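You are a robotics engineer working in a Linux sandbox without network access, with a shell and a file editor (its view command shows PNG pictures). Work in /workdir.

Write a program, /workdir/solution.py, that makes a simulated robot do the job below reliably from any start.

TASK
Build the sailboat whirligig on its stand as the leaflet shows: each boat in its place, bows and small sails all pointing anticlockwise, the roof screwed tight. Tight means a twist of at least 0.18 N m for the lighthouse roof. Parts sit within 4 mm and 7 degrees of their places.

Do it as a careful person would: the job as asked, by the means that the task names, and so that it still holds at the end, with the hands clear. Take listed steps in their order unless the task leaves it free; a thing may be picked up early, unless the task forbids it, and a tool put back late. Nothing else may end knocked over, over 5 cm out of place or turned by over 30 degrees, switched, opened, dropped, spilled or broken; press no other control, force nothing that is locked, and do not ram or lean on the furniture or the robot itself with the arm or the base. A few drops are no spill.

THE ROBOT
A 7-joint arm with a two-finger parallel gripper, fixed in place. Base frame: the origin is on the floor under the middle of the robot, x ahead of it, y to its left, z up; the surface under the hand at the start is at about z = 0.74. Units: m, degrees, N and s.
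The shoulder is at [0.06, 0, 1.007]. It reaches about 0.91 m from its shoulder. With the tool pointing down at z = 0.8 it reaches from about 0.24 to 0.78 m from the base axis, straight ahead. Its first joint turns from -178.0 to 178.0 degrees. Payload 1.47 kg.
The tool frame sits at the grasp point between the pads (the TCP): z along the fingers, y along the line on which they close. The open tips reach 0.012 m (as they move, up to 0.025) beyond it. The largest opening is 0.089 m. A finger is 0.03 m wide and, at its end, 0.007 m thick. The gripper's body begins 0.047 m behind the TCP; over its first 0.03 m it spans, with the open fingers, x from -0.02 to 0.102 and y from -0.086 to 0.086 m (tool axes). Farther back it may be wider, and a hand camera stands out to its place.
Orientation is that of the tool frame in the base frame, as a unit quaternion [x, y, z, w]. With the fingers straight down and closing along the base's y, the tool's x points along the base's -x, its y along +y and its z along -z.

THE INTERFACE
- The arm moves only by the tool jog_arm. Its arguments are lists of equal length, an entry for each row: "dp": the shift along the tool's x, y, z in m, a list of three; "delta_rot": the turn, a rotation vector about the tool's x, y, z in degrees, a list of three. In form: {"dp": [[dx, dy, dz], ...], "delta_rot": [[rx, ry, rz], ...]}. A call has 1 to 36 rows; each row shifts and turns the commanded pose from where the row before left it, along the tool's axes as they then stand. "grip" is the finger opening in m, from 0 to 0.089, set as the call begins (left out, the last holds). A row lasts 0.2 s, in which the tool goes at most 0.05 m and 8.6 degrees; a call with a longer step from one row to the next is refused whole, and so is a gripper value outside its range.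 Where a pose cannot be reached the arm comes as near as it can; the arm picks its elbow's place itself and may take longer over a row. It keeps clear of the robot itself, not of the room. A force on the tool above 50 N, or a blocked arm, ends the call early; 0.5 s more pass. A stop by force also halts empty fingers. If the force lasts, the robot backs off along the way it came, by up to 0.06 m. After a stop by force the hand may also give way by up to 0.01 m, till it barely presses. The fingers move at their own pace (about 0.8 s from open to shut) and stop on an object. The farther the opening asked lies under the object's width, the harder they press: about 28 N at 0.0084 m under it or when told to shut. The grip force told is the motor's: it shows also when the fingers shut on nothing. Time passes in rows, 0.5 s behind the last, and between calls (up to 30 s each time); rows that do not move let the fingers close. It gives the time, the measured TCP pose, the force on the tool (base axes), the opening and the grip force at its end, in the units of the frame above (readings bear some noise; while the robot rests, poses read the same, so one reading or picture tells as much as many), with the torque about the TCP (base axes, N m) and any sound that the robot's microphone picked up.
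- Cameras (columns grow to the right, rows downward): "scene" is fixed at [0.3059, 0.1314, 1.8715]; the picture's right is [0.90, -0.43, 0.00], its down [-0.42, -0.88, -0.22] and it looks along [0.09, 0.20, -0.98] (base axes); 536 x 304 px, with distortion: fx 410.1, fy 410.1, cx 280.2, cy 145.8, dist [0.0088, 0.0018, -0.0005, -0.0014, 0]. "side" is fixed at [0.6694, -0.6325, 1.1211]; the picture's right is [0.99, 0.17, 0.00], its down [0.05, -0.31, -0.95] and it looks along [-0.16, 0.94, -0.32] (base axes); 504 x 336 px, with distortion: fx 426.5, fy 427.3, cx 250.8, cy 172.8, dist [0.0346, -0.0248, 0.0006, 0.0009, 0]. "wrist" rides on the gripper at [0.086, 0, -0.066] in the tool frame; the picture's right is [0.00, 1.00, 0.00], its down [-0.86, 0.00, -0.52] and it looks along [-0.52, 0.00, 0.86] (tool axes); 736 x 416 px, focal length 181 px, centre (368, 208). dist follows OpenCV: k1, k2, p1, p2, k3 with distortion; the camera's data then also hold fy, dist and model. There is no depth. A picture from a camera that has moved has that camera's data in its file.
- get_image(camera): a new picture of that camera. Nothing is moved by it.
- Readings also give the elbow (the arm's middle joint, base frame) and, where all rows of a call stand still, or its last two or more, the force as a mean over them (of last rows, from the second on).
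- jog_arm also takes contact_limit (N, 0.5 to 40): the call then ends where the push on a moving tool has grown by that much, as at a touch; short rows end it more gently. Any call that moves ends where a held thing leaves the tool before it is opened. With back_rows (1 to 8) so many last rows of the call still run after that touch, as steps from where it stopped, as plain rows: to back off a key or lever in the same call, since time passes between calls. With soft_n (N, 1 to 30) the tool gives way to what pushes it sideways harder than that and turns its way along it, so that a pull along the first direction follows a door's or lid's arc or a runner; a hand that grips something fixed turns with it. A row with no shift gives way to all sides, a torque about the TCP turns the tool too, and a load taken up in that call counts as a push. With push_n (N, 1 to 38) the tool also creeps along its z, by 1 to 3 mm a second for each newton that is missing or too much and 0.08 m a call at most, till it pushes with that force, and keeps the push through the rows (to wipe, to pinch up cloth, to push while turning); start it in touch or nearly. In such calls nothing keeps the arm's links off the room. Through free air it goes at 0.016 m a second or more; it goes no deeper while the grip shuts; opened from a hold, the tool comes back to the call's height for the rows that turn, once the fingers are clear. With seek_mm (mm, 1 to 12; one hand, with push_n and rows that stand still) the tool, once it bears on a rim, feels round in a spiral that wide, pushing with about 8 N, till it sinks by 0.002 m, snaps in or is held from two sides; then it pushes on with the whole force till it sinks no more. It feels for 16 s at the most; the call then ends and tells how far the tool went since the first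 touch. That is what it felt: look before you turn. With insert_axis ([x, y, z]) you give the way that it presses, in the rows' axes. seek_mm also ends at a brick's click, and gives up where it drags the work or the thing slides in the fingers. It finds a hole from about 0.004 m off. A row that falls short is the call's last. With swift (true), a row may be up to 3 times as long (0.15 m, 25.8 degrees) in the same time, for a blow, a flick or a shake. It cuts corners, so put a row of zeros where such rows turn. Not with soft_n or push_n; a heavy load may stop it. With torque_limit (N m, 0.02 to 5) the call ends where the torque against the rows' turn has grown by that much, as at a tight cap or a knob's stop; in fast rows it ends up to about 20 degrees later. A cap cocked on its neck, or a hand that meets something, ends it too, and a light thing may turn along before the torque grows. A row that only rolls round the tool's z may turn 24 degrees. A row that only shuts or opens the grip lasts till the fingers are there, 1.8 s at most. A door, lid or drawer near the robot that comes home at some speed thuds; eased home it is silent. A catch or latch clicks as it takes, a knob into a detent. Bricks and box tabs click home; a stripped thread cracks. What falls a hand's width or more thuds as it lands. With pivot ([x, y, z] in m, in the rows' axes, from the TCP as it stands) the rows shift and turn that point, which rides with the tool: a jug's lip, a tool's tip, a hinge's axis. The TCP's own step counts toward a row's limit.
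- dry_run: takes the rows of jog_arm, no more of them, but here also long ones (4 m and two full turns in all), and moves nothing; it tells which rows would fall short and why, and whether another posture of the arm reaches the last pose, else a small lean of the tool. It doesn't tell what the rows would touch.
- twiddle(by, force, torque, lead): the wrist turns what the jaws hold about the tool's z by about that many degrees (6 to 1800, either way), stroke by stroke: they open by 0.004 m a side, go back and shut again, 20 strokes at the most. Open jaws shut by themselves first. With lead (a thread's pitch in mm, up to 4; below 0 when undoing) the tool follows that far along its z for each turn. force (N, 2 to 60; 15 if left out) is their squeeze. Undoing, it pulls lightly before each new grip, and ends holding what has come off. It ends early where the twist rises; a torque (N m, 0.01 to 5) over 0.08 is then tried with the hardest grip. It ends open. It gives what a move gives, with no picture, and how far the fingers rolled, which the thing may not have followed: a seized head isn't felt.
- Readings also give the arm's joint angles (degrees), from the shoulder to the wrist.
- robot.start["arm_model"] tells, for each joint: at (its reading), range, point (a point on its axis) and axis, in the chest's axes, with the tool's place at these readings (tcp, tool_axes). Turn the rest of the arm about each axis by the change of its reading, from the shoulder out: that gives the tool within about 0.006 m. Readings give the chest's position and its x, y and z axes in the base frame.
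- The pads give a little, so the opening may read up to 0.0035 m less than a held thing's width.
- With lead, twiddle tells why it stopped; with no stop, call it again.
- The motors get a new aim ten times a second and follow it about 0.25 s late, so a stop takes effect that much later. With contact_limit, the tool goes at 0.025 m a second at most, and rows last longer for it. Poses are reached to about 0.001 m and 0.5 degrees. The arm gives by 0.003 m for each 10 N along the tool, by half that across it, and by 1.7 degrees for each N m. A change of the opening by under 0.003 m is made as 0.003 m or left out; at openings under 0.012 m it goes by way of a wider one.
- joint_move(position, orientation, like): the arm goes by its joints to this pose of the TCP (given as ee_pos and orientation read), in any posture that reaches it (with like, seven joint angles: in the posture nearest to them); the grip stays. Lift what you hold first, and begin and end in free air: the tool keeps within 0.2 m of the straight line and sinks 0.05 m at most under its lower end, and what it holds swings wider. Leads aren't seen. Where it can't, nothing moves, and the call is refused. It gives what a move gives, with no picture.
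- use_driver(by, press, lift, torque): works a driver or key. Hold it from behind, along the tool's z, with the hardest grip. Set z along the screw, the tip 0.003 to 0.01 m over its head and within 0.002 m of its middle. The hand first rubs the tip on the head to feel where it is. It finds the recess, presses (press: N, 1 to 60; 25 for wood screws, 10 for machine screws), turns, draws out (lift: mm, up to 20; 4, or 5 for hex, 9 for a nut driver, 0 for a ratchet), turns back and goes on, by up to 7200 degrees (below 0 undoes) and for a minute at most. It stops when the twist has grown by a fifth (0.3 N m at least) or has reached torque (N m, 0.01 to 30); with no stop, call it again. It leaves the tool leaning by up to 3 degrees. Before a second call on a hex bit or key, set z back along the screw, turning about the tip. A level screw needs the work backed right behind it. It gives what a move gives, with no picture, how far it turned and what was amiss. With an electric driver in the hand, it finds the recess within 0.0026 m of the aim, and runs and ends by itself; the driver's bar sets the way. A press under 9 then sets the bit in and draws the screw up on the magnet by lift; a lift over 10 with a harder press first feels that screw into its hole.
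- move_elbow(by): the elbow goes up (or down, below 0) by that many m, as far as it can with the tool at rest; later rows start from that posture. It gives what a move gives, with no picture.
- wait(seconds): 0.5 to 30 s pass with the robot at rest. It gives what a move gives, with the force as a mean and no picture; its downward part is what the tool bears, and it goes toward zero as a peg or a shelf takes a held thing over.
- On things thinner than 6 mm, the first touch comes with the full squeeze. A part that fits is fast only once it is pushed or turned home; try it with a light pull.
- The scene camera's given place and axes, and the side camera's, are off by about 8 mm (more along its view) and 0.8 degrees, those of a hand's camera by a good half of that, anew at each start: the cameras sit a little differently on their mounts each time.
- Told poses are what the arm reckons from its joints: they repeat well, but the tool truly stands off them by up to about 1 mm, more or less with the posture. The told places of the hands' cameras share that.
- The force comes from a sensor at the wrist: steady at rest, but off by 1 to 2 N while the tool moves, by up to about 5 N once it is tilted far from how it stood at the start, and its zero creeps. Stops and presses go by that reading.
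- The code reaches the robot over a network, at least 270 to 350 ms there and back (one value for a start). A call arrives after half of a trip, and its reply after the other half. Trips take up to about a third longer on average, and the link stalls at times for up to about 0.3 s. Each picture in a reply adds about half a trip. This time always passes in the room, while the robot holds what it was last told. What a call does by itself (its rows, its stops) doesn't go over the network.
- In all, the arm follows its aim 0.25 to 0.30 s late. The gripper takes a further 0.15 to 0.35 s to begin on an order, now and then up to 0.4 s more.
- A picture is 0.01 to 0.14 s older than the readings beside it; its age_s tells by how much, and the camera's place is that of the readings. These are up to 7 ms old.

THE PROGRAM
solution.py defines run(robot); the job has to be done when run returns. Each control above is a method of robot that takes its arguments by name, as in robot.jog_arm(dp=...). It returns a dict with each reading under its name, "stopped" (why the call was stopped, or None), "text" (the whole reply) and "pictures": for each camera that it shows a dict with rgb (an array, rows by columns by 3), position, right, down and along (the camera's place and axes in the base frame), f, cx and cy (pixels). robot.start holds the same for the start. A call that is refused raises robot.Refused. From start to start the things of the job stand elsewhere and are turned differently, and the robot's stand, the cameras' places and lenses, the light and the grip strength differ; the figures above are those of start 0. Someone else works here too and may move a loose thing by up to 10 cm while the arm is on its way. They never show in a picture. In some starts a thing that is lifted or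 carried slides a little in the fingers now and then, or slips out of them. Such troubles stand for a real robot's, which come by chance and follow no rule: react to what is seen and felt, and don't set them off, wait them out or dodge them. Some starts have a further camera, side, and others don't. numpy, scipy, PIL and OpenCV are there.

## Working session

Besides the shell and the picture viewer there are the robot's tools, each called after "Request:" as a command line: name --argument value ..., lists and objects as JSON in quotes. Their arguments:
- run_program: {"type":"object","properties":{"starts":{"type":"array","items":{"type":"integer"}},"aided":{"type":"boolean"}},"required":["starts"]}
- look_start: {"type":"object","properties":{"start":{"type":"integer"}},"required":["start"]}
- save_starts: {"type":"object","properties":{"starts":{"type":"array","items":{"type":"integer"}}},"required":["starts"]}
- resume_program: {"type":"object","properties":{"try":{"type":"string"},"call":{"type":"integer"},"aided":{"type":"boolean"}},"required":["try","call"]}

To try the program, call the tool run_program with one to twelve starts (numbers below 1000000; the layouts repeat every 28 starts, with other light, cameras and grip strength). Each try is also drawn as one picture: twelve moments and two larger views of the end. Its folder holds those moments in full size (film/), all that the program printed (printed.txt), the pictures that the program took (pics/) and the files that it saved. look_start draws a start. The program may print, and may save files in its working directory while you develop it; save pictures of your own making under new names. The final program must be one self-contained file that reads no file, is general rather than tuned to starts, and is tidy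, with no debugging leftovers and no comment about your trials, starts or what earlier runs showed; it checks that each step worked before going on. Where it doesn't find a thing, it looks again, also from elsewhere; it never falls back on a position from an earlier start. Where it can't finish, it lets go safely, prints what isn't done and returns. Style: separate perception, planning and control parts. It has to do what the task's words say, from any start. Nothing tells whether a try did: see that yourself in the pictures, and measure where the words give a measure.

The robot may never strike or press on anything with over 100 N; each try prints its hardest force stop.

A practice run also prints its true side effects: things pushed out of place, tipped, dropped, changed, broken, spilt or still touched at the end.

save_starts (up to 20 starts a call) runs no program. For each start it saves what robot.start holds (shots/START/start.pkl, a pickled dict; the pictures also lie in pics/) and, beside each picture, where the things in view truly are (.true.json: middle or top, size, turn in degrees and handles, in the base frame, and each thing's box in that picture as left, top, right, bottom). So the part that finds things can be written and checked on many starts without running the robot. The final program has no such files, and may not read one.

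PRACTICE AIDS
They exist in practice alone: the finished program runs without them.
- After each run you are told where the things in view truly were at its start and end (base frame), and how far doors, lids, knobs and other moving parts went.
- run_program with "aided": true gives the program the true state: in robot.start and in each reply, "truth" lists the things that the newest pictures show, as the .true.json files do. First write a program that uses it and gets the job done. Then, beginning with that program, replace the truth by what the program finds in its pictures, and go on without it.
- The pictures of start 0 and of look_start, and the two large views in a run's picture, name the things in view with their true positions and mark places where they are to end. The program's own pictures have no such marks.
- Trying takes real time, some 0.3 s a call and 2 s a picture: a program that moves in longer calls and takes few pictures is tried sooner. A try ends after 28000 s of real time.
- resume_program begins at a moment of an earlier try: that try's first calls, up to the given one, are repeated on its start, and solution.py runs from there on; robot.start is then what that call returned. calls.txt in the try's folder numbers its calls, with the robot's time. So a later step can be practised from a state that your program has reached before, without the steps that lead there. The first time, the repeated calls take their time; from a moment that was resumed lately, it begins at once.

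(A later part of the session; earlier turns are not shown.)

Request:
run_program --starts '[15]' --aided true

```text
start 15: the program ran to its end; ended at 243 s after 130 calls; force stops 0; side effects: none; picture: runs/006_start15/film.png
truly, at the start (base frame, m): whirligig stand middle [0.533, -0.07, 0.834], turned 22.0 degrees; brass bearing disc middle [0.686, -0.073, 0.744], turned -6.0 degrees; teal cross arm middle [0.432, 0.132, 0.756], turned -8.0 degrees; white cross arm middle [0.56, 0.243, 0.756], turned 7.0 degrees; red boat hull middle [0.343, -0.2, 0.752], turned 39.0 degrees; wooden sail middle [0.4, 0.414, 0.81], turned -110.0 degrees; blue boat hull middle [0.406, -0.432, 0.752], turned -41.0 degrees; wooden sail middle [0.466, 0.39, 0.81], turned -110.0 degrees; orange boat hull middle [0.354, 0.039, 0.752], turned 21.0 degrees; wooden sail middle [0.532, 0.366, 0.81], turned -110.0 degrees; green boat hull middle [0.555, -0.23, 0.752], turned -37.0 degrees; wooden sail middle [0.598, 0.342, 0.81], turned -110.0 degrees; white tower piece middle [0.592, -0.364, 0.762], turned 13.0 degrees; black tower piece middle [0.496, -0.554, 0.757], turned 15.0 degrees; gallery disc middle [0.415, -0.301, 0.744], turned -99.0 degrees; lantern bead middle [0.654, -0.255, 0.751], turned 54.0 degrees
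truly, at the end (base frame, m): whirligig stand middle [0.533, -0.07, 0.834], turned 22.0 degrees; brass bearing disc middle [0.533, -0.07, 0.784], turned -8.0 degrees; teal cross arm middle [0.532, -0.069, 0.804], turned -53.0 degrees; white cross arm middle [0.533, -0.069, 0.804], turned -141.0 degrees; red boat hull middle [0.343, -0.2, 0.752], turned 39.0 degrees; wooden sail middle [0.4, 0.414, 0.81], turned -110.0 degrees; blue boat hull middle [0.406, -0.432, 0.752], turned -41.0 degrees; wooden sail middle [0.466, 0.39, 0.81], turned -110.0 degrees; orange boat hull middle [0.354, 0.039, 0.752], turned 21.0 degrees; wooden sail middle [0.532, 0.366, 0.81], turned -110.0 degrees; green boat hull middle [0.555, -0.23, 0.752], turned -37.0 degrees; wooden sail middle [0.598, 0.342, 0.81], turned -110.0 degrees; white tower piece middle [0.533, -0.069, 0.828], turned 43.0 degrees; black tower piece middle [0.619, -0.01, 0.757], turned 152.0 degrees; gallery disc middle [0.532, -0.07, 0.855], turned -59.0 degrees; lantern bead middle [0.533, -0.069, 0.871], turned 71.0 degrees
 [-21, 48, -3, 80, 3, 52, -2] joints allow a turn about the tool's z of: [200.0, -200.0]
go [ 0.6542 -0.2551  0.7698] err [-0.3 -0.1  0.4] [ 0.22 -0.05  0.26] None t 227.1 F [-0.2, -0.2, 0.1] [0.05, -0.03, 0.01] w 0.0296 27.7 [-21, 48, -3, 80, 3, 52, -2] mean force: [-0.12, -0.3, 0.05]|joints allow a turn about the tool's z of: [200.0, -200.0]
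go [ 0.6542 -0.2551  0.8098] err [-0.4 -0.3  0.4] [ 0.22 -0.05  0.26] None t 228.7 F [-0.2, -0.2, -0.2] [0.04, -0.02, 0.01] w 0.0296 27.7 [-21, 44, -3, 79, 3, 57, -2] mean force: [-0.2, -0.15, -0.09]|joints allow a turn about the tool's z of: [200.0, -190.0]
held [-0.8857 -0.1613 31.1963] d [-1.1365 -0.1033  0.996 ] [-0.6862 -0.1352 -0.0018] 0.8
travel [ 0.4942 -0.066   0.9837] err [-0.  -0.3  0.6] [-0.18  0.09  0.26] None t 232.9 F [-0.1, -0.1, 0.0] [0.03, -0.01, 0.0] w 0.0296 27.8 [-11, -6, 2, 120, 0, 66, -1] joints allow a turn about the tool's z of: [170.0, -170.0]
held [-1.3056  0.2065 31.663 ] d [-0.4199  0.3677  0.4667] [-1.0582 -0.2752 -0.0025] 0.91
stand [ 0.5328 -0.0701  0.74  ] [0.2324 1.2561 0.    ] 0.4633224037443455
go [ 0.5351 -0.0703  0.9636] err [ 0.6  0.2 -0. ] [ 0.11  0.01 -0.09] None t 235.1 F [-0.1, -0.2, -0.3] [0.03, -0.01, 0.0] w 0.0296 28.5 [-11, 4, 2, 113, 0, 65, 0] joints allow a turn about the tool's z of: [170.0, -170.0]
go [ 0.5351 -0.0703  0.9636] err [-0.7 -0.5 -0.1] [ 0.11  0.01 -0.09] None t 236.3 F [-0.1, -0.1, -0.1] [0.03, -0.02, 0.0] w 0.0296 27.9 [-11, 4, 2, 113, 0, 65, 0] joints allow a turn about the tool's z of: [170.0, -170.0]
go [ 0.5351 -0.0703  0.9036] err [-0.3 -0.5 53.8] [ 0.22  0.   -0.09] stopped in row 3: the force on the tool changed by as much as was asked; the commanded pose now lies on the row's line, as far along as the tool got t 237.8 F [-0.6, 0.3, 0.4] [0.01, -0.02, 0.0] w 0.0296 28.1 [-11, 4, 2, 114, 0, 64, 0] joints allow a turn about the tool's z of: [170.0, -170.0]|stopped in row 3: the force on the tool changed by as much as was asked; the commanded pose now lies on the row's line, as far along as the tool got
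go [ 0.5348 -0.0708  0.9574] err [-0.6 -0.6  0.1] [0. 0. 0.] None t 240.0 F [0.0, -0.1, 0.0] [0.04, 0.0, 0.0] w 0.0495 0.0 [-11, 4, 2, 114, 0, 64, 0] mean force: [-0.06, -0.14, -0.01]|joints allow a turn about the tool's z of: [170.0, -170.0]
go [ 0.5348 -0.0708  1.02  ] err [-1.   0.4 -0.3] [0. 0. 0.] None t 241.2 F [0.3, -0.4, -0.4] [0.08, 0.04, 0.0] w 0.0495 0.0 [-11, 2, 2, 106, 0, 74, 0] joints allow a turn about the tool's z of: [170.0, -170.0]
```

```bash
cd /workdir && ls && sed -e 's/mean force.*//; s/joints allow.*//' runs/006_start15/printed.txt | cut -c1-260 | head -220
```

```text
build.py
c9.npy
c9b.npy
cal0.py
dv.py
exp
lay.py
leaf.py
lib0.py
lib1.py
m1.py
m2.py
m3.py
mont.py
pics
runs
shots
show.py
solution.py
src
start0
t1.py
tr.py
v
go [ 0.2599 -0.2586  1.1034] err [0.2 0.2 0.2] [0. 0. 0.] None t 1.3 F [0.4, 0.0, -0.1] [0.0, 0.06, -0.01] w 0.0889 0.1 [-52, -29, 0, 122, 0, 87, 128] 
jm [-8.  0.  0. 95.  0. 85.  0.] [ 0.533 -0.07   1.1  ] err [0.2 0.7 0.1] [-0.12 -0.11 -0.07] None t 4.8 F [-0.1, 0.2, 0.3] [-0.02, -0.02, 0.0] w 0.0889 0.2 [-16, 0, 8, 95, 0, 85, 0] 
travel [ 0.5089 -0.0879  0.97  ] err [ 0.2 -0.5  0.6] [0.11 0.04 0.03] None t 9.7 F [0.2, 0.3, 0.2] [-0.04, 0.03, -0.01] w 0.0889 0.0 [-18, -2, 7, 119, 0, 64, 132] 
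travel [ 0.5509 -0.0941  0.97  ] err [-0.4  0.1  0.6] [-0.1   0.05  0.08] None t 14.0 F [-0.1, 0.2, 0.0] [-0.02, -0.01, 0.0] w 0.0889 0.1 [-18, 6, 8, 110, -1, 65, 43] 
travel [ 0.5571 -0.0521  0.97  ] err [ 0.  -0.6  0.6] [-0.22 -0.07  0.03] None t 18.3 F [0.2, -0.1, 0.0] [0.02, 0.03, 0.0] w 0.0889 0.1 [-18, 6, 13, 110, -2, 65, -41] 
travel [ 0.5151 -0.0459  0.97  ] err [-0.3 -0.4  0.9] [-0.05 -0.1   0.08] None t 22.6 F [0.2, 0.3, 0.2] [-0.04, 0.03, 0.0] w 0.0889 0.1 [-19, -2, 13, 119, 0, 63, -133] 
cal [-0.0779 -0.1538 -0.0755] [ 3.621  -3.939   2.3119] [np.float64(0.77), np.float64(0.84), np.float64(0.89), np.float64(0.87), np.float64(0.82), np.float64(0.85), np.float64(0.83), np.float64(0.85), np.float64(0.84), np.float64(0.83)]
travel [ 0.5633 -0.0743  0.96  ] err [-0.1 -0.4  0.3] [-0.11  0.01  0.14] None t 28.7 F [0.3, 0.3, 0.0] [-0.04, 0.04, -0.01] w 0.0889 0.0 [-16, 8, 8, 109, -1, 64, 1] 
go [ 0.6033 -0.0743  0.96  ] err [0.2 0.1 1.1] [-0.11  0.12  0.14] None t 30.0 F [0.1, 0.3, 0.2] [-0.03, 0.02, 0.0] w 0.0889 0.0 [-19, 16, 13, 98, -4, 66, 3] 
go [ 0.5633 -0.0743  0.96  ] err [ 0.  -0.5  0.5] [-0.11  0.01  0.14] None t 31.4 F [0.4, 0.1, 0.2] [-0.01, 0.07, 0.01] w 0.0889 0.1 [-21, 8, 13, 109, -2, 64, 1] 
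REP read [ 0.0469 -0.4934  0.5   ] cam [ 0.4635 -0.5264  0.3459] [-0.0632  0.036  -0.1932] stand [-0.3798  0.1551  0.    ]
go [ 0.5633 -0.0343  0.96  ] err [-0.5 -0.6  0.7] [-0.11  0.01  0.14] None t 33.0 F [0.0, 0.0, 0.2] [0.0, 0.0, 0.0] w 0.0889 0.1 [-18, 7, 15, 110, -2, 63, 6] 
go [ 0.5633 -0.0743  0.96  ] err [ 0.2 -0.8  1. ] [-0.11  0.01  0.14] None t 34.2 F [0.1, 0.4, -0.1] [-0.04, 0.02, 0.0] w 0.0889 0.1 [-20, 8, 12, 109, -2, 64, 1] 
REP read [ 0.2469 -0.7934  1.    ] cam [ 0.5645 -0.2294  0.844 ] [-0.0589  0.0372 -0.1985] stand [0.3835 0.1912 0.    ]
go [ 0.5233 -0.0743  0.96  ] err [-0.2 -0.3  0.8] [-0.11  0.01  0.14] None t 36.1 F [0.3, 0.1, 0.1] [-0.01, 0.06, -0.01] w 0.0889 0.1 [-21, 0, 12, 118, 0, 62, -1] 
go [ 0.5633 -0.0743  0.96  ] err [-0.2  0.2  0.5] [-0.11  0.12  0.25] None t 37.5 F [0.3, 0.3, 0.0] [-0.05, 0.06, 0.0] w 0.0889 0.1 [-20, 8, 12, 109, -2, 64, 1] 
REP read [-0.1531  0.2066  0.5   ] cam [ 0.146  -0.0427  0.6652] [-0.0637  0.0232 -0.2053] stand [-0.2409 -0.2007  0.    ]
go [ 0.5633 -0.1143  0.96  ] err [-0.1  0.1  0.8] [ 0.   -0.    0.25] None t 39.2 F [0.3, 0.4, 0.0] [-0.03, 0.04, -0.01] w 0.0889 0.1 [-22, 9, 10, 107, -2, 64, -3] 
go [ 0.5633 -0.0743  0.96  ] err [-0.4  0.   0.7] [-0.11  0.01  0.25] None t 40.6 F [0.2, 0.1, -0.1] [-0.01, 0.03, -0.01] w 0.0889 0.1 [-20, 8, 12, 109, -2, 64, 1] 
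REP read [-0.3531  0.0066  0.7   ] cam [ 0.0556 -0.2645  0.849 ] [-0.0665  0.034  -0.2164] stand [0.0623 0.0255 0.    ]
go [ 0.5633 -0.0743  1.    ] err [-0.7 -0.1  0.6] [-0.11  0.01  0.14] None t 42.4 F [0.4, 0.3, -0.2] [-0.04, 0.05, 0.0] w 0.0889 0.2 [-20, 6, 12, 104, -1, 70, 1] 
go [ 0.5633 -0.0743  0.96  ] err [-0.2 -0.4  0.2] [-0.11  0.12  0.25] None t 43.8 F [0.1, 0.2, 0.3] [-0.03, 0.02, -0.01] w 0.0889 0.2 [-19, 8, 12, 109, -2, 64, 1] 
REP read [-0.1531 -0.3934  0.2   ] cam [ 0.1406 -0.4376  0.1731] [-0.0616  0.018  -0.204 ] stand [ 0.1166 -0.4588  0.    ]
go [ 0.5643 -0.0743  0.96  ] err [-0.3  0.1  0.6] [-0.11  0.01  0.25] None t 45.3 F [0.1, 0.1, 0.1] [-0.02, 0.02, 0.0] w 0.0889 0.0 [-19, 8, 12, 108, -2, 64, 1] 
go [ 0.5633 -0.0743  0.96  ] err [-0.2 -0.6  0.3] [-0.11  0.01  0.25] None t 46.6 F [0.2, 0.1, 0.4] [-0.01, 0.04, 0.0] w 0.0889 0.1 [-19, 8, 12, 109, -2, 64, 1] 
REP read [-0.1531 -0.5934  0.3   ] cam [ 0.3594 -0.6328  0.5499] [-0.0621  0.0333 -0.1987] stand [0.221 0.066 0.   ]
go [ 0.5623 -0.0743  0.96  ] err [-0.6  0.   0.3] [-0.11  0.01  0.25] None t 48.1 F [0.3, 0.2, 0.2] [-0.02, 0.04, 0.0] w 0.0889 0.1 [-19, 8, 12, 109, -2, 64, 1] 
go [ 0.5633 -0.0743  0.96  ] err [ 0.1 -0.6  0.6] [-0.11  0.01  0.25] None t 49.3 F [0.1, 0.4, 0.2] [-0.05, 0.02, -0.01] w 0.0889 0.0 [-19, 8, 11, 109, -2, 64, 1] 
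REP read [ 0.1469 -0.5934  0.6   ] cam [ 0.3557 -0.6417  0.5531] [-0.0646  0.0312 -0.203 ] stand [0.1826 0.0477 0.    ]
travel [ 0.6864 -0.0735  0.8237] err [-0.2  0.2  0.8] [ 0.13  0.22 -0.07] None t 53.0 F [0.1, 0.3, 0.1] [-0.04, 0.01, -0.01] w 0.0749 0.1 [-16, 40, 12, 84, -9, 57, 5] 
brass refit [0.5225 0.3074 0.    ] 0.7301047131571299
go [ 0.6869 -0.0732  0.7637] err [ 0.2 -0.9 -0.5] [ 0.12  0.11 -0.07] None t 56.8 F [-0.2, 0.5, -0.2] [-0.07, -0.02, -0.02] w 0.0749 0.0 [-15, 46, 11, 85, -10, 50, 6] 
go [ 0.6869 -0.0732  0.7637] err [-0.  -0.4 -0.6] [-0.36 -0.21 -0.07] None t 58.9 F [0.1, 0.1, 0.2] [0.01, 0.08, -0.02] w 0.0562 28.6 [-15, 46, 10, 86, -10, 49, 6] 
go [ 0.6869 -0.0732  0.8037] err [ 0.6 -0.4 -0.3] [-0.36 -0.21 -0.07] None t 60.5 F [0.0, 0.1, -1.5] [-0.01, 0.0, -0.01] w 0.0562 27.4 [-15, 42, 11, 85, -10, 54, 6] 
held [-1.3902 -0.0438 24.2434] d [-1.2524  0.4694  1.1463] [-0.0237  1.3218 -0.0092] 0.72
travel [ 0.4947 -0.0641  0.9752] err [-0.9 -0.8 -1.2] [0.06 0.05 0.14] None t 64.2 F [0.0, 0.2, -1.2] [-0.01, 0.01, -0.01] w 0.0562 27.8 [-19, -7, 10, 124, 1, 62, -1] 
held [-1.2634 -0.0059 24.0925] d [ 0.1268  0.0378 -0.1509] [-0.0266 -0.1007  0.0008] 0.72
stand [ 0.5331 -0.07    0.74  ] [-0.5243 -0.0564  0.    ] 0.7716857097587276
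go [ 0.5337 -0.07    0.9561] err [ 0.6  0.6 -0. ] [-0.35 -0.36  0.14] None t 66.4 F [0.1, 0.1, -1.4] [-0.01, 0.02, -0.01] w 0.0562 27.9 [-19, 1, 11, 118, -1, 59, 1] 
go [ 0.5337 -0.07    0.9561] err [-0.3 -0.3  0.6] [ 0.14 -0.05  0.14] None t 67.8 F [0.1, 0.0, -1.6] [0.01, 0.02, -0.01] w 0.0562 28.2 [-19, 1, 11, 118, 0, 60, 0] 
go [ 0.5337 -0.07    0.8761] err [ 0.1 -0.1 64.9] [ 0.14 -0.05  0.14] stopped in row 5: the force on the tool changed by as much as was asked; the commanded pose now lies on the row's line, as far along as the tool got t 69.6 F [-0.6, 0.3, -1.2] [0.0, 0.02, -0
go [ 0.5338 -0.0701  0.941 ] err [-0.5 -0.5  1.1] [0. 0. 0.] None t 72.2 F [0.1, 0.1, 0.3] [0.01, 0.01, -0.01] w 0.0694 0.1 [-19, 2, 10, 119, 0, 57, 0] 
go [ 0.5338 -0.0701  1.02  ] err [-0.1 -0.4  1.2] [-0.01 -0.11  0.  ] None t 73.4 F [0.5, -0.2, -0.3] [0.03, 0.07, -0.01] w 0.0694 0.0 [-19, -1, 10, 110, 0, 70, 0] 
travel [0.3552 0.142  0.8269] err [0.1 0.6 1.7] [ 0.13  0.22 -0.33] None t 81.1 F [0.2, 0.2, 0.4] [-0.01, 0.03, 0.0] w 0.0445 0.0 [16, -13, 10, 156, 4, 37, -149] 
tealarm refit [-0.2743  1.1706  0.    ] 0.8265128984149654
go [0.3549 0.1431 0.7669] err [0.6 0.6 0. ] [ 0.13  0.22 -0.04] None t 84.9 F [0.3, 0.1, 0.1] [0.0, 0.04, 0.0] w 0.0445 0.1 [16, 0, 10, 158, 1, 23, -147] 
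go [0.3549 0.1431 0.7669] err [0.5 0.6 0.2] [ 0.24  0.21 -0.04] None t 87.0 F [0.2, 0.3, 0.6] [0.0, 0.03, 0.01] w 0.0281 27.5 [16, 0, 10, 158, 1, 23, -147] 
go [0.3549 0.1431 0.8069] err [0.2 0.7 0. ] [ 0.13  0.22 -0.04] None t 88.6 F [-0.2, 0.2, -0.6] [0.0, 0.02, -0.01] w 0.0281 28.2 [16, -9, 10, 157, 3, 32, -149] 
held [-77.4705  -0.3243  27.5556] d [0.2632 0.3516 0.7891] [-0.0579  0.3492 -0.3071] 0.77
travel [ 0.551  -0.0099  0.9797] err [ 0.7  0.4 -0.5] [ 0.02 -0.03  0.17] None t 93.0 F [0.3, 0.0, -0.6] [0.05, 0.07, 0.0] w 0.0281 27.4 [0, 4, -2, 111, 0, 65, -128] 
held [-77.5054  -0.5724  27.6873] d [-0.0349 -0.248   0.1317] [-0.0233 -0.0528 -0.159 ] 0.77
stand [ 0.5336 -0.07    0.74  ] [ 0.5752 -0.0397  0.    ] 0.629496753679414
go [ 0.4877 -0.0075  0.9596] err [0.2 0.3 1. ] [ 0.02  0.06 -0.35] None t 95.3 F [0.0, 0.1, -0.6] [0.04, 0.05, -0.01] w 0.0281 27.9 [0, -8, -1, 126, 0, 61, -127] 
go [ 0.4877 -0.0075  0.9596] err [-0.1  0.6 -0.5] [0.12 0.01 0.17] None t 96.5 F [0.2, 0.1, -0.6] [0.03, 0.06, 0.0] w 0.0281 28.0 [0, -8, -1, 126, 0, 61, -128] 
go [ 0.4877 -0.0075  0.8136] err [ -0.    0.2 131.4] [0.12 0.01 0.17] stopped in row 5: the force on the tool changed by as much as was asked; the commanded pose now lies on the row's line, as far along as the tool got t 98.3 F [0.1, 0.2, -0.7] [0.01, 0.05, -0
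go [ 0.4877 -0.0073  0.945 ] err [0.  0.1 0.3] [0. 0. 0.] None t 100.9 F [0.1, 0.1, 0.0] [-0.01, 0.02, -0.01] w 0.0402 0.0 [0, -7, -2, 128, 0, 58, -128] 
go [ 0.4877 -0.0073  1.02  ] err [-0.4  0.3  0.7] [-0.05 -0.1  -0.  ] None t 102.1 F [-0.1, 0.0, -0.4] [0.01, 0.0, 0.0] w 0.0402 0.0 [1, -10, -2, 119, 0, 71, -128] 
travel [0.4828 0.2331 0.8269] err [-0.5  0.1  0.1] [-0.24  0.1  -0.01] None t 106.7 F [0.1, 0.0, 0.1] [0.01, 0.02, 0.0] w 0.0452 0.1 [17, 14, 12, 124, -5, 42, -154] 
whitearm refit [0.1677 1.2582 0.    ] 0.8131821698467878
go [0.483  0.2344 0.7669] err [-0.2 -0.2  0.1] [ 0.02 -0.34 -0.05] None t 110.5 F [0.0, 0.2, 0.2] [-0.02, 0.02, 0.01] w 0.0452 0.0 [18, 22, 11, 126, -8, 33, -152] 
go [0.483  0.2344 0.7669] err [-0.4 -0.2 -0.1] [-0.09 -0.35 -0.05] None t 112.5 F [0.2, 0.3, 0.3] [-0.02, -0.01, 0.0] w 0.0281 27.6 [18, 22, 11, 126, -8, 33, -152] 
go [0.483  0.2344 0.8069] err [ 0.2 -0.7 -0.3] [-0.1  -0.24 -0.05] None t 114.1 F [0.0, 0.0, -0.5] [0.01, 0.06, -0.01] w 0.0281 28.0 [16, 17, 13, 125, -6, 38, -154] 
held [-77.8123   0.1949  26.7438] d [ 0.4377 -0.0368 -0.5156] [-0.0264 -0.2203 -0.02  ] 0.8
travel [ 0.5938 -0.0875  0.9786] err [ 0.4 -0.6 -0.7] [ 0.02 -0.27  0.23] None t 120.7 F [0.2, 0.1, -0.9] [0.02, -0.01, -0.01] w 0.0281 28.0 [-2, 13, -9, 99, 2, 68, -48] 
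held [-77.827    0.2565  27.0975] d [-0.0148  0.0616  0.3538] [ 0.0288 -0.0168  0.0071] 0.84
stand [ 0.5334 -0.0698  0.74  ] [-0.1867  0.2072  0.    ] 0.6697474493593782
go [ 0.5958 -0.0232  0.959 ] err [-0.2 -0.3  0.3] [-0.02 -0.27 -0.13] None t 123.1 F [0.2, 0.0, -0.7] [0.03, -0.02, 0.0] w 0.0281 27.6 [3, 13, -6, 102, 2, 65, -40] 
go [ 0.5958 -0.0232  0.959 ] err [-0.1 -0.4  0.1] [-0.16  0.16 -0.13] None t 124.3 F [0.2, -0.1, -0.7] [0.05, -0.01, 0.0] w 0.0281 28.0 [3, 13, -6, 102, 1, 65, -40] 
go [ 0.5958 -0.0232  0.813 ] err [ -0.1   0.2 122.6] [-0.16  0.16 -0.13] stopped in row 7: the force on the tool changed by as much as was asked; the commanded pose now lies on the row's line, as far along as the tool got t 126.5 F [0.2, -0.1, -0.6] [0.05, -0.
go [ 0.5957 -0.023   0.9356] err [0.1 0.  0. ] [0. 0. 0.] None t 129.0 F [0.2, -0.2, 0.1] [0.03, 0.04, 0.0] w 0.0402 0.1 [3, 14, -6, 104, 2, 62, -40] 
go [ 0.5957 -0.023   1.02  ] err [ 0.   0.2 -0.7] [ 0.15  0.29 -0.  ] None t 130.4 F [0.3, 0.0, -0.1] [0.0, 0.04, 0.0] w 0.0402 0.1 [2, 12, -6, 93, 1, 75, -40] 
travel [ 0.5936 -0.3638  0.8533] err [ 0.   0.8 -1.1] [0.4  0.12 0.31] None t 135.8 F [0.2, -0.2, 0.1] [0.04, 0.04, -0.01] w 0.0698 0.0 [-21, 43, -19, 77, 15, 63, -8] 
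white refit [-0.7566 -0.0774  0.    ] 0.8080101447956756
go [ 0.5928 -0.3638  0.7933] err [-0.2 -0.4  0. ] [ 0.18  0.19 -0.01] None t 139.4 F [0.1, 0.2, -0.1] [-0.02, 0.01, -0.01] w 0.0698 0.1 [-20, 48, -20, 79, 18, 56, -10] 
go [ 0.5928 -0.3638  0.7933] err [-0.3 -0.4  0.2] [ 0.18  0.19 -0.01] None t 141.5 F [0.2, -0.1, 0.3] [0.0, 0.02, -0.01] w 0.046 27.5 [-20, 47, -20, 79, 18, 56, -10] 
go [ 0.5928 -0.3638  0.8333] err [ 0.6 -0.7  0.1] [ 0.07  0.22 -0.01] None t 143.1 F [0.2, -0.1, -0.4] [0.03, 0.03, 0.0] w 0.046 27.8 [-20, 44, -21, 78, 16, 61, -9] 
held [-0.8999  0.1169 54.4335] d [-1.1831  0.5594  0.9339] [-0.7915 -0.7611  0.0013] 0.86
travel [ 0.4961 -0.0642  1.0073] err [ 0.6  0.3 -0.4] [-0.    0.03 -0.2 ] None t 147.7 F [0.2, -0.3, -0.4] [0.06, 0.02, -0.01] w 0.046 28.0 [4, -6, -11, 116, -1, 71, 1] 
held [-1.0579  0.1278 54.6415] d [-0.158   0.011   0.2079] [-0.133  -0.0441 -0.0002] 0.84
stand [ 0.5333 -0.0696  0.74  ] [-0.1299  0.1968  0.    ] 0.5712634951610915
go [ 0.5358 -0.0699  0.9866] err [ 0.9 -0.2  0. ] [-0.07  0.03  0.25] None t 149.8 F [0.2, -0.2, -0.1] [0.04, 0.03, 0.0] w 0.046 28.1 [3, 3, -12, 110, 1, 68, -1] 
go [ 0.5358 -0.0699  0.9866] err [-0.4 -0.4 -0.3] [-0.07  0.03 -0.2 ] None t 151.1 F [0.3, -0.3, -0.3] [0.05, 0.05, 0.0] w 0.046 27.9 [3, 3, -12, 110, 0, 68, 0] 
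go [ 0.5358 -0.0699  0.8966] err [-1.3  0.   0.2] [-0.07  0.03 -0.2 ] None t 155.5 F [0.4, -0.1, -0.1] [0.03, 0.07, 0.01] w 0.046 27.4 [3, 8, -12, 120, 2, 54, -1] 
go [ 0.5358 -0.0699  0.8966] err [-1.4  0.1 -0.1] [-0.07  0.03 -0.2 ] None t 157.5 F [0.1, -0.1, 0.2] [0.03, 0.03, 0.01] w 0.0601 0.0 [3, 8, -12, 120, 2, 54, -1] 
go [ 0.5358 -0.0699  1.02  ] err [-0.9  0.1 -0.6] [-0.19 -0.08 -0.2 ] None t 159.2 F [0.4, -0.2, -0.4] [0.05, 0.07, 0.01] w 0.0601 0.0 [3, 2, -11, 106, 0, 74, 0] 
travel [ 0.496  -0.554   0.8422] err [ 32.6  75.4 178.6] [ 0.   -0.    6.15] None t 162.9 F [0.2, 0.0, 0.1] [0.0, 0.04, 0.0] w 0.0601 0.0 [-42, 56, -18, 23, 15, 101, -3] out of reach, approached as far as the arm can: row 14 (row 14: the arm is stretched; shor
black refit [1.0081 0.7801 0.    ] 0.8160408197876383
go [ 0.497  -0.5532  0.7822] err [-1.8  0.7 -2.4] [0.15 0.31 0.21] None t 174.3 F [0.0, -0.2, 0.0] [0.04, 0.0, 0.0] w 0.0601 0.1 [-45, 63, -15, 51, 14, 67, -6] 
go [ 0.497  -0.5532  0.7822] err [-1.3  0.8 -1.4] [ 0.1   0.21 -0.05] None t 176.4 F [0.3, -0.3, 0.5] [0.03, 0.02, 0.0] w 0.0398 27.8 [-45, 63, -15, 51, 14, 67, -5] 
go [ 0.497  -0.5532  0.8222] err [-0.5  0.6 -1.5] [ 0.1   0.21 -0.05] None t 178.0 F [0.0, -0.3, -0.3] [0.05, 0.0, -0.01] w 0.0398 27.8 [-45, 61, -15, 49, 14, 72, -5] 
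held [ 0.3515  0.0863 41.4694] d [-1.2481  0.6798  0.6759] [ 2.0252  0.7372 -0.0059] 0.73
travel [ 0.4921 -0.0633  0.9921] err [   4.  -488.2  -69.1] [  1.2    1.73 -43.44] None t 180.1 F [0.2, -0.3, 0.1] [0.06, 0.04, -0.01] w 0.0398 28.4 [-48, 64, -14, 27, 13, 91, -3] out of reach, approached as far as the arm can: row 3 (row 3: the arm is stretch
held [ 0.3952  0.0481 41.8625] d [ 0.0437 -0.0382  0.3931] [-1.5032 -0.6637  0.0048] 0.75
stand [ 0.5321 -0.072   0.74  ] [-1.2061 -2.4064  0.    ] 0.5783976391718557
go [ 0.5315 -0.0717  0.9739] err [-1.   0.5 -0.3] [-0.08  0.06  0.14] None t 186.7 F [0.1, -0.2, 0.0] [0.06, 0.01, 0.0] w 0.0398 27.9 [-16, 1, 8, 115, 0, 64, 0] 
go [ 0.5315 -0.0717  0.9739] err [-0.2 -0.8 -0.5] [-0.08  0.06  0.14] None t 187.9 F [0.0, -0.3, -0.1] [0.06, 0.01, 0.0] w 0.0398 27.8 [-16, 1, 7, 115, 0, 64, 0] 
go [ 0.5315 -0.0717  0.8839] err [ 0.5 -0.3 84.7] [-0.08  0.06  0.14] stopped in row 3: the force on the tool changed by as much as was asked; the commanded pose now lies on the row's line, as far along as the tool got t 189.3 F [0.1, -0.2, 0.8] [0.06, 0.05, 0
go [ 0.532  -0.072   0.9686] err [0.  0.  0.1] [0. 0. 0.] None t 191.6 F [0.2, -0.2, 0.1] [0.05, 0.03, 0.0] w 0.0601 0.1 [-16, 1, 7, 115, 0, 63, 0] 
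go [ 0.532 -0.072  1.02 ] err [-0.5 -0.4  0.1] [-0.01 -0.11  0.11] None t 192.9 F [-0.1, -0.3, 0.1] [0.05, -0.02, 0.0] w 0.0605 0.0 [-16, 0, 7, 109, 0, 71, 0] 
travel [ 0.4166 -0.3005  0.8241] err [-0.5  0.4 -1.6] [ 0.18 -0.19 -0.02] None t 197.2 F [-0.3, -0.4, 0.3] [0.08, -0.04, 0.0] w 0.0753 0.2 [-30, 12, -10, 128, 4, 40, -3] 
gallery refit [-0.9822 -0.6539  0.    ] 0.7571734784105494
go [ 0.4156 -0.3011  0.7641] err [-0.3  0.8  0.3] [ 0.18 -0.19 -0.02] None t 200.9 F [0.0, -0.3, 0.1] [0.06, 0.0, 0.0] w 0.0753 0.1 [-31, 20, -9, 130, 6, 31, -5] 
go [ 0.4156 -0.3011  0.7641] err [-0.4  0.9  0.3] [ 0.18 -0.19 -0.02] None t 202.9 F [-0.2, -0.2, 0.6] [0.07, 0.0, 0.0] w 0.053 27.7 [-31, 20, -9, 130, 6, 31, -5] 
go [ 0.4156 -0.3011  0.8041] err [-0.1  0.8  0.4] [ 0.18 -0.19 -0.02] None t 204.6 F [0.0, -0.3, -0.1] [0.06, 0.0, 0.0] w 0.053 27.8 [-30, 14, -10, 129, 4, 37, -3] 
held [-0.4774  0.1047 25.7096] d [-1.3616 -0.443   1.3113] [-0.7971  0.4306  0.007 ] 0.71
travel [ 0.4926 -0.0662  0.9771] err [0.3 0.8 0.8] [ 0.23  0.02 -0.32] None t 208.9 F [-0.2, -0.3, 0.0] [0.07, -0.01, 0.0] w 0.053 27.5 [-13, -7, 4, 123, 1, 63, -1] 
held [-0.514   0.1411 25.7055] d [-0.0365  0.0364 -0.0041] [-0.2561  0.164   0.0015] 0.76
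stand [ 0.5326 -0.0713  0.74  ] [0.4499 0.6943 0.    ] 0.22619014534854673
go [ 0.5325 -0.0713  0.9577] err [ 0.3 -0.3 -0.7] [-0.2   0.01  0.13] None t 211.1 F [-0.1, -0.1, 0.0] [0.03, -0.02, 0.0] w 0.053 28.0 [-13, 1, 4, 117, 0, 60, 0] 
go [ 0.5325 -0.0713  0.9577] err [-0.1  0.5  0.6] [-0.2   0.01  0.13] None t 212.3 F [-0.3, 0.0, -0.2] [0.02, -0.05, 0.0] w 0.053 27.3 [-13, 1, 4, 117, 0, 60, 0] 
go [ 0.5325 -0.0713  0.8977] err [-0.   0.6 54.2] [-0.2   0.01  0.13] stopped in row 4: the force on the tool changed by as much as was asked; the commanded pose now lies on the row's line, as far along as the tool got t 213.8 F [-0.6, 0.0, 1.2] [0.1, 0.01, 0.
go [ 0.5325 -0.0707  0.9519] err [0. 0. 0.] [0. 0. 0.] None t 216.1 F [-0.1, -0.3, 0.2] [0.06, -0.01, 0.0] w 0.0698 0.0 [-13, 2, 4, 118, 0, 59, 0] 
go [ 0.5325 -0.0707  1.02  ] err [-1.1 -0.7 -0.6] [0. 0. 0.] None t 217.3 F [0.0, -0.1, -0.2] [0.03, 0.0, 0.0] w 0.0698 0.1 [-13, -1, 4, 110, 0, 70, -1] 
travel [ 0.6548 -0.2551  0.8298] err [-0.8 -0.1 -1.1] [ 0.2  -0.16 -0.21] None t 221.4 F [-0.1, -0.1, -0.3] [0.04, -0.02, 0.0] w 0.0499 0.1 [-21, 43, -3, 78, 2, 59, -1] 
lantern refit [-0.5882  0.0202  0.    ] 0.8236452005747831
go [ 0.6542 -0.2551  0.7698] err [-0.2 -0.2  0.8] [ 0.2  -0.16 -0.21] None t 225.1 F [0.1, -0.4, -0.1] [0.06, 0.01, 0.01] w 0.0499 0.0 [-21, 48, -3, 80, 3, 52, -2] 
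go [ 0.6542 -0.2551  0.7698] err [-0.3 -0.1  0.4] [ 0.22 -0.05  0.26] None t 227.1 F [-0.2, -0.2, 0.1] [0.05, -0.03, 0.01] w 0.0296 27.7 [-21, 48, -3, 80, 3, 52, -2] 
go [ 0.6542 -0.2551  0.8098] err [-0.4 -0.3  0.4] [ 0.22 -0.05  0.26] None t 228.7 F [-0.2, -0.2, -0.2] [0.04, -0.02, 0.01] w 0.0296 27.7 [-21, 44, -3, 79, 3, 57, -2] 
held [-0.8857 -0.1613 31.1963] d [-1.1365 -0.1033  0.996 ] [-0.6862 -0.1352 -0.0018] 0.8
travel [ 0.4942 -0.066   0.9837] err [-0.  -0.3  0.6] [-0.18  0.09  0.26] None t 232.9 F [-0.1, -0.1, 0.0] [0.03, -0.01, 0.0] w 0.0296 27.8 [-11, -6, 2, 120, 0, 66, -1] 
held [-1.3056  0.2065 31.663 ] d [-0.4199  0.3677  0.4667] [-1.0582 -0.2752 -0.0025] 0.91
stand [ 0.5328 -0.0701  0.74  ] [0.2324 1.2561 0.    ] 0.4633224037443455
go [ 0.5351 -0.0703  0.9636] err [ 0.6  0.2 -0. ] [ 0.11  0.01 -0.09] None t 235.1 F [-0.1, -0.2, -0.3] [0.03, -0.01, 0.0] w 0.0296 28.5 [-11, 4, 2, 113, 0, 65, 0] 
go [ 0.5351 -0.0703  0.9636] err [-0.7 -0.5 -0.1] [ 0.11  0.01 -0.09] None t 236.3 F [-0.1, -0.1, -0.1] [0.03, -0.02, 0.0] w 0.0296 27.9 [-11, 4, 2, 113, 0, 65, 0] 
go [ 0.5351 -0.0703  0.9036] err [-0.3 -0.5 53.8] [ 0.22  0.   -0.09] stopped in row 3: the force on the tool changed by as much as was asked; the commanded pose now lies on the row's line, as far along as the tool got t 237.8 F [-0.6, 0.3, 0.4] [0.01, -0.02, 
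go [ 0.5348 -0.0708  0.9574] err [-0.6 -0.6  0.1] [0. 0. 0.] None t 240.0 F [0.0, -0.1, 0.0] [0.04, 0.0, 0.0] w 0.0495 0.0 [-11, 4, 2, 114, 0, 64, 0] 
go [ 0.5348 -0.0708  1.02  ] err [-1.   0.4 -0.3] [0. 0. 0.] None t 241.2 F [0.3, -0.4, -0.4] [0.08, 0.04, 0.0] w 0.0495 0.0 [-11, 2, 2, 106, 0, 74, 0] 
```

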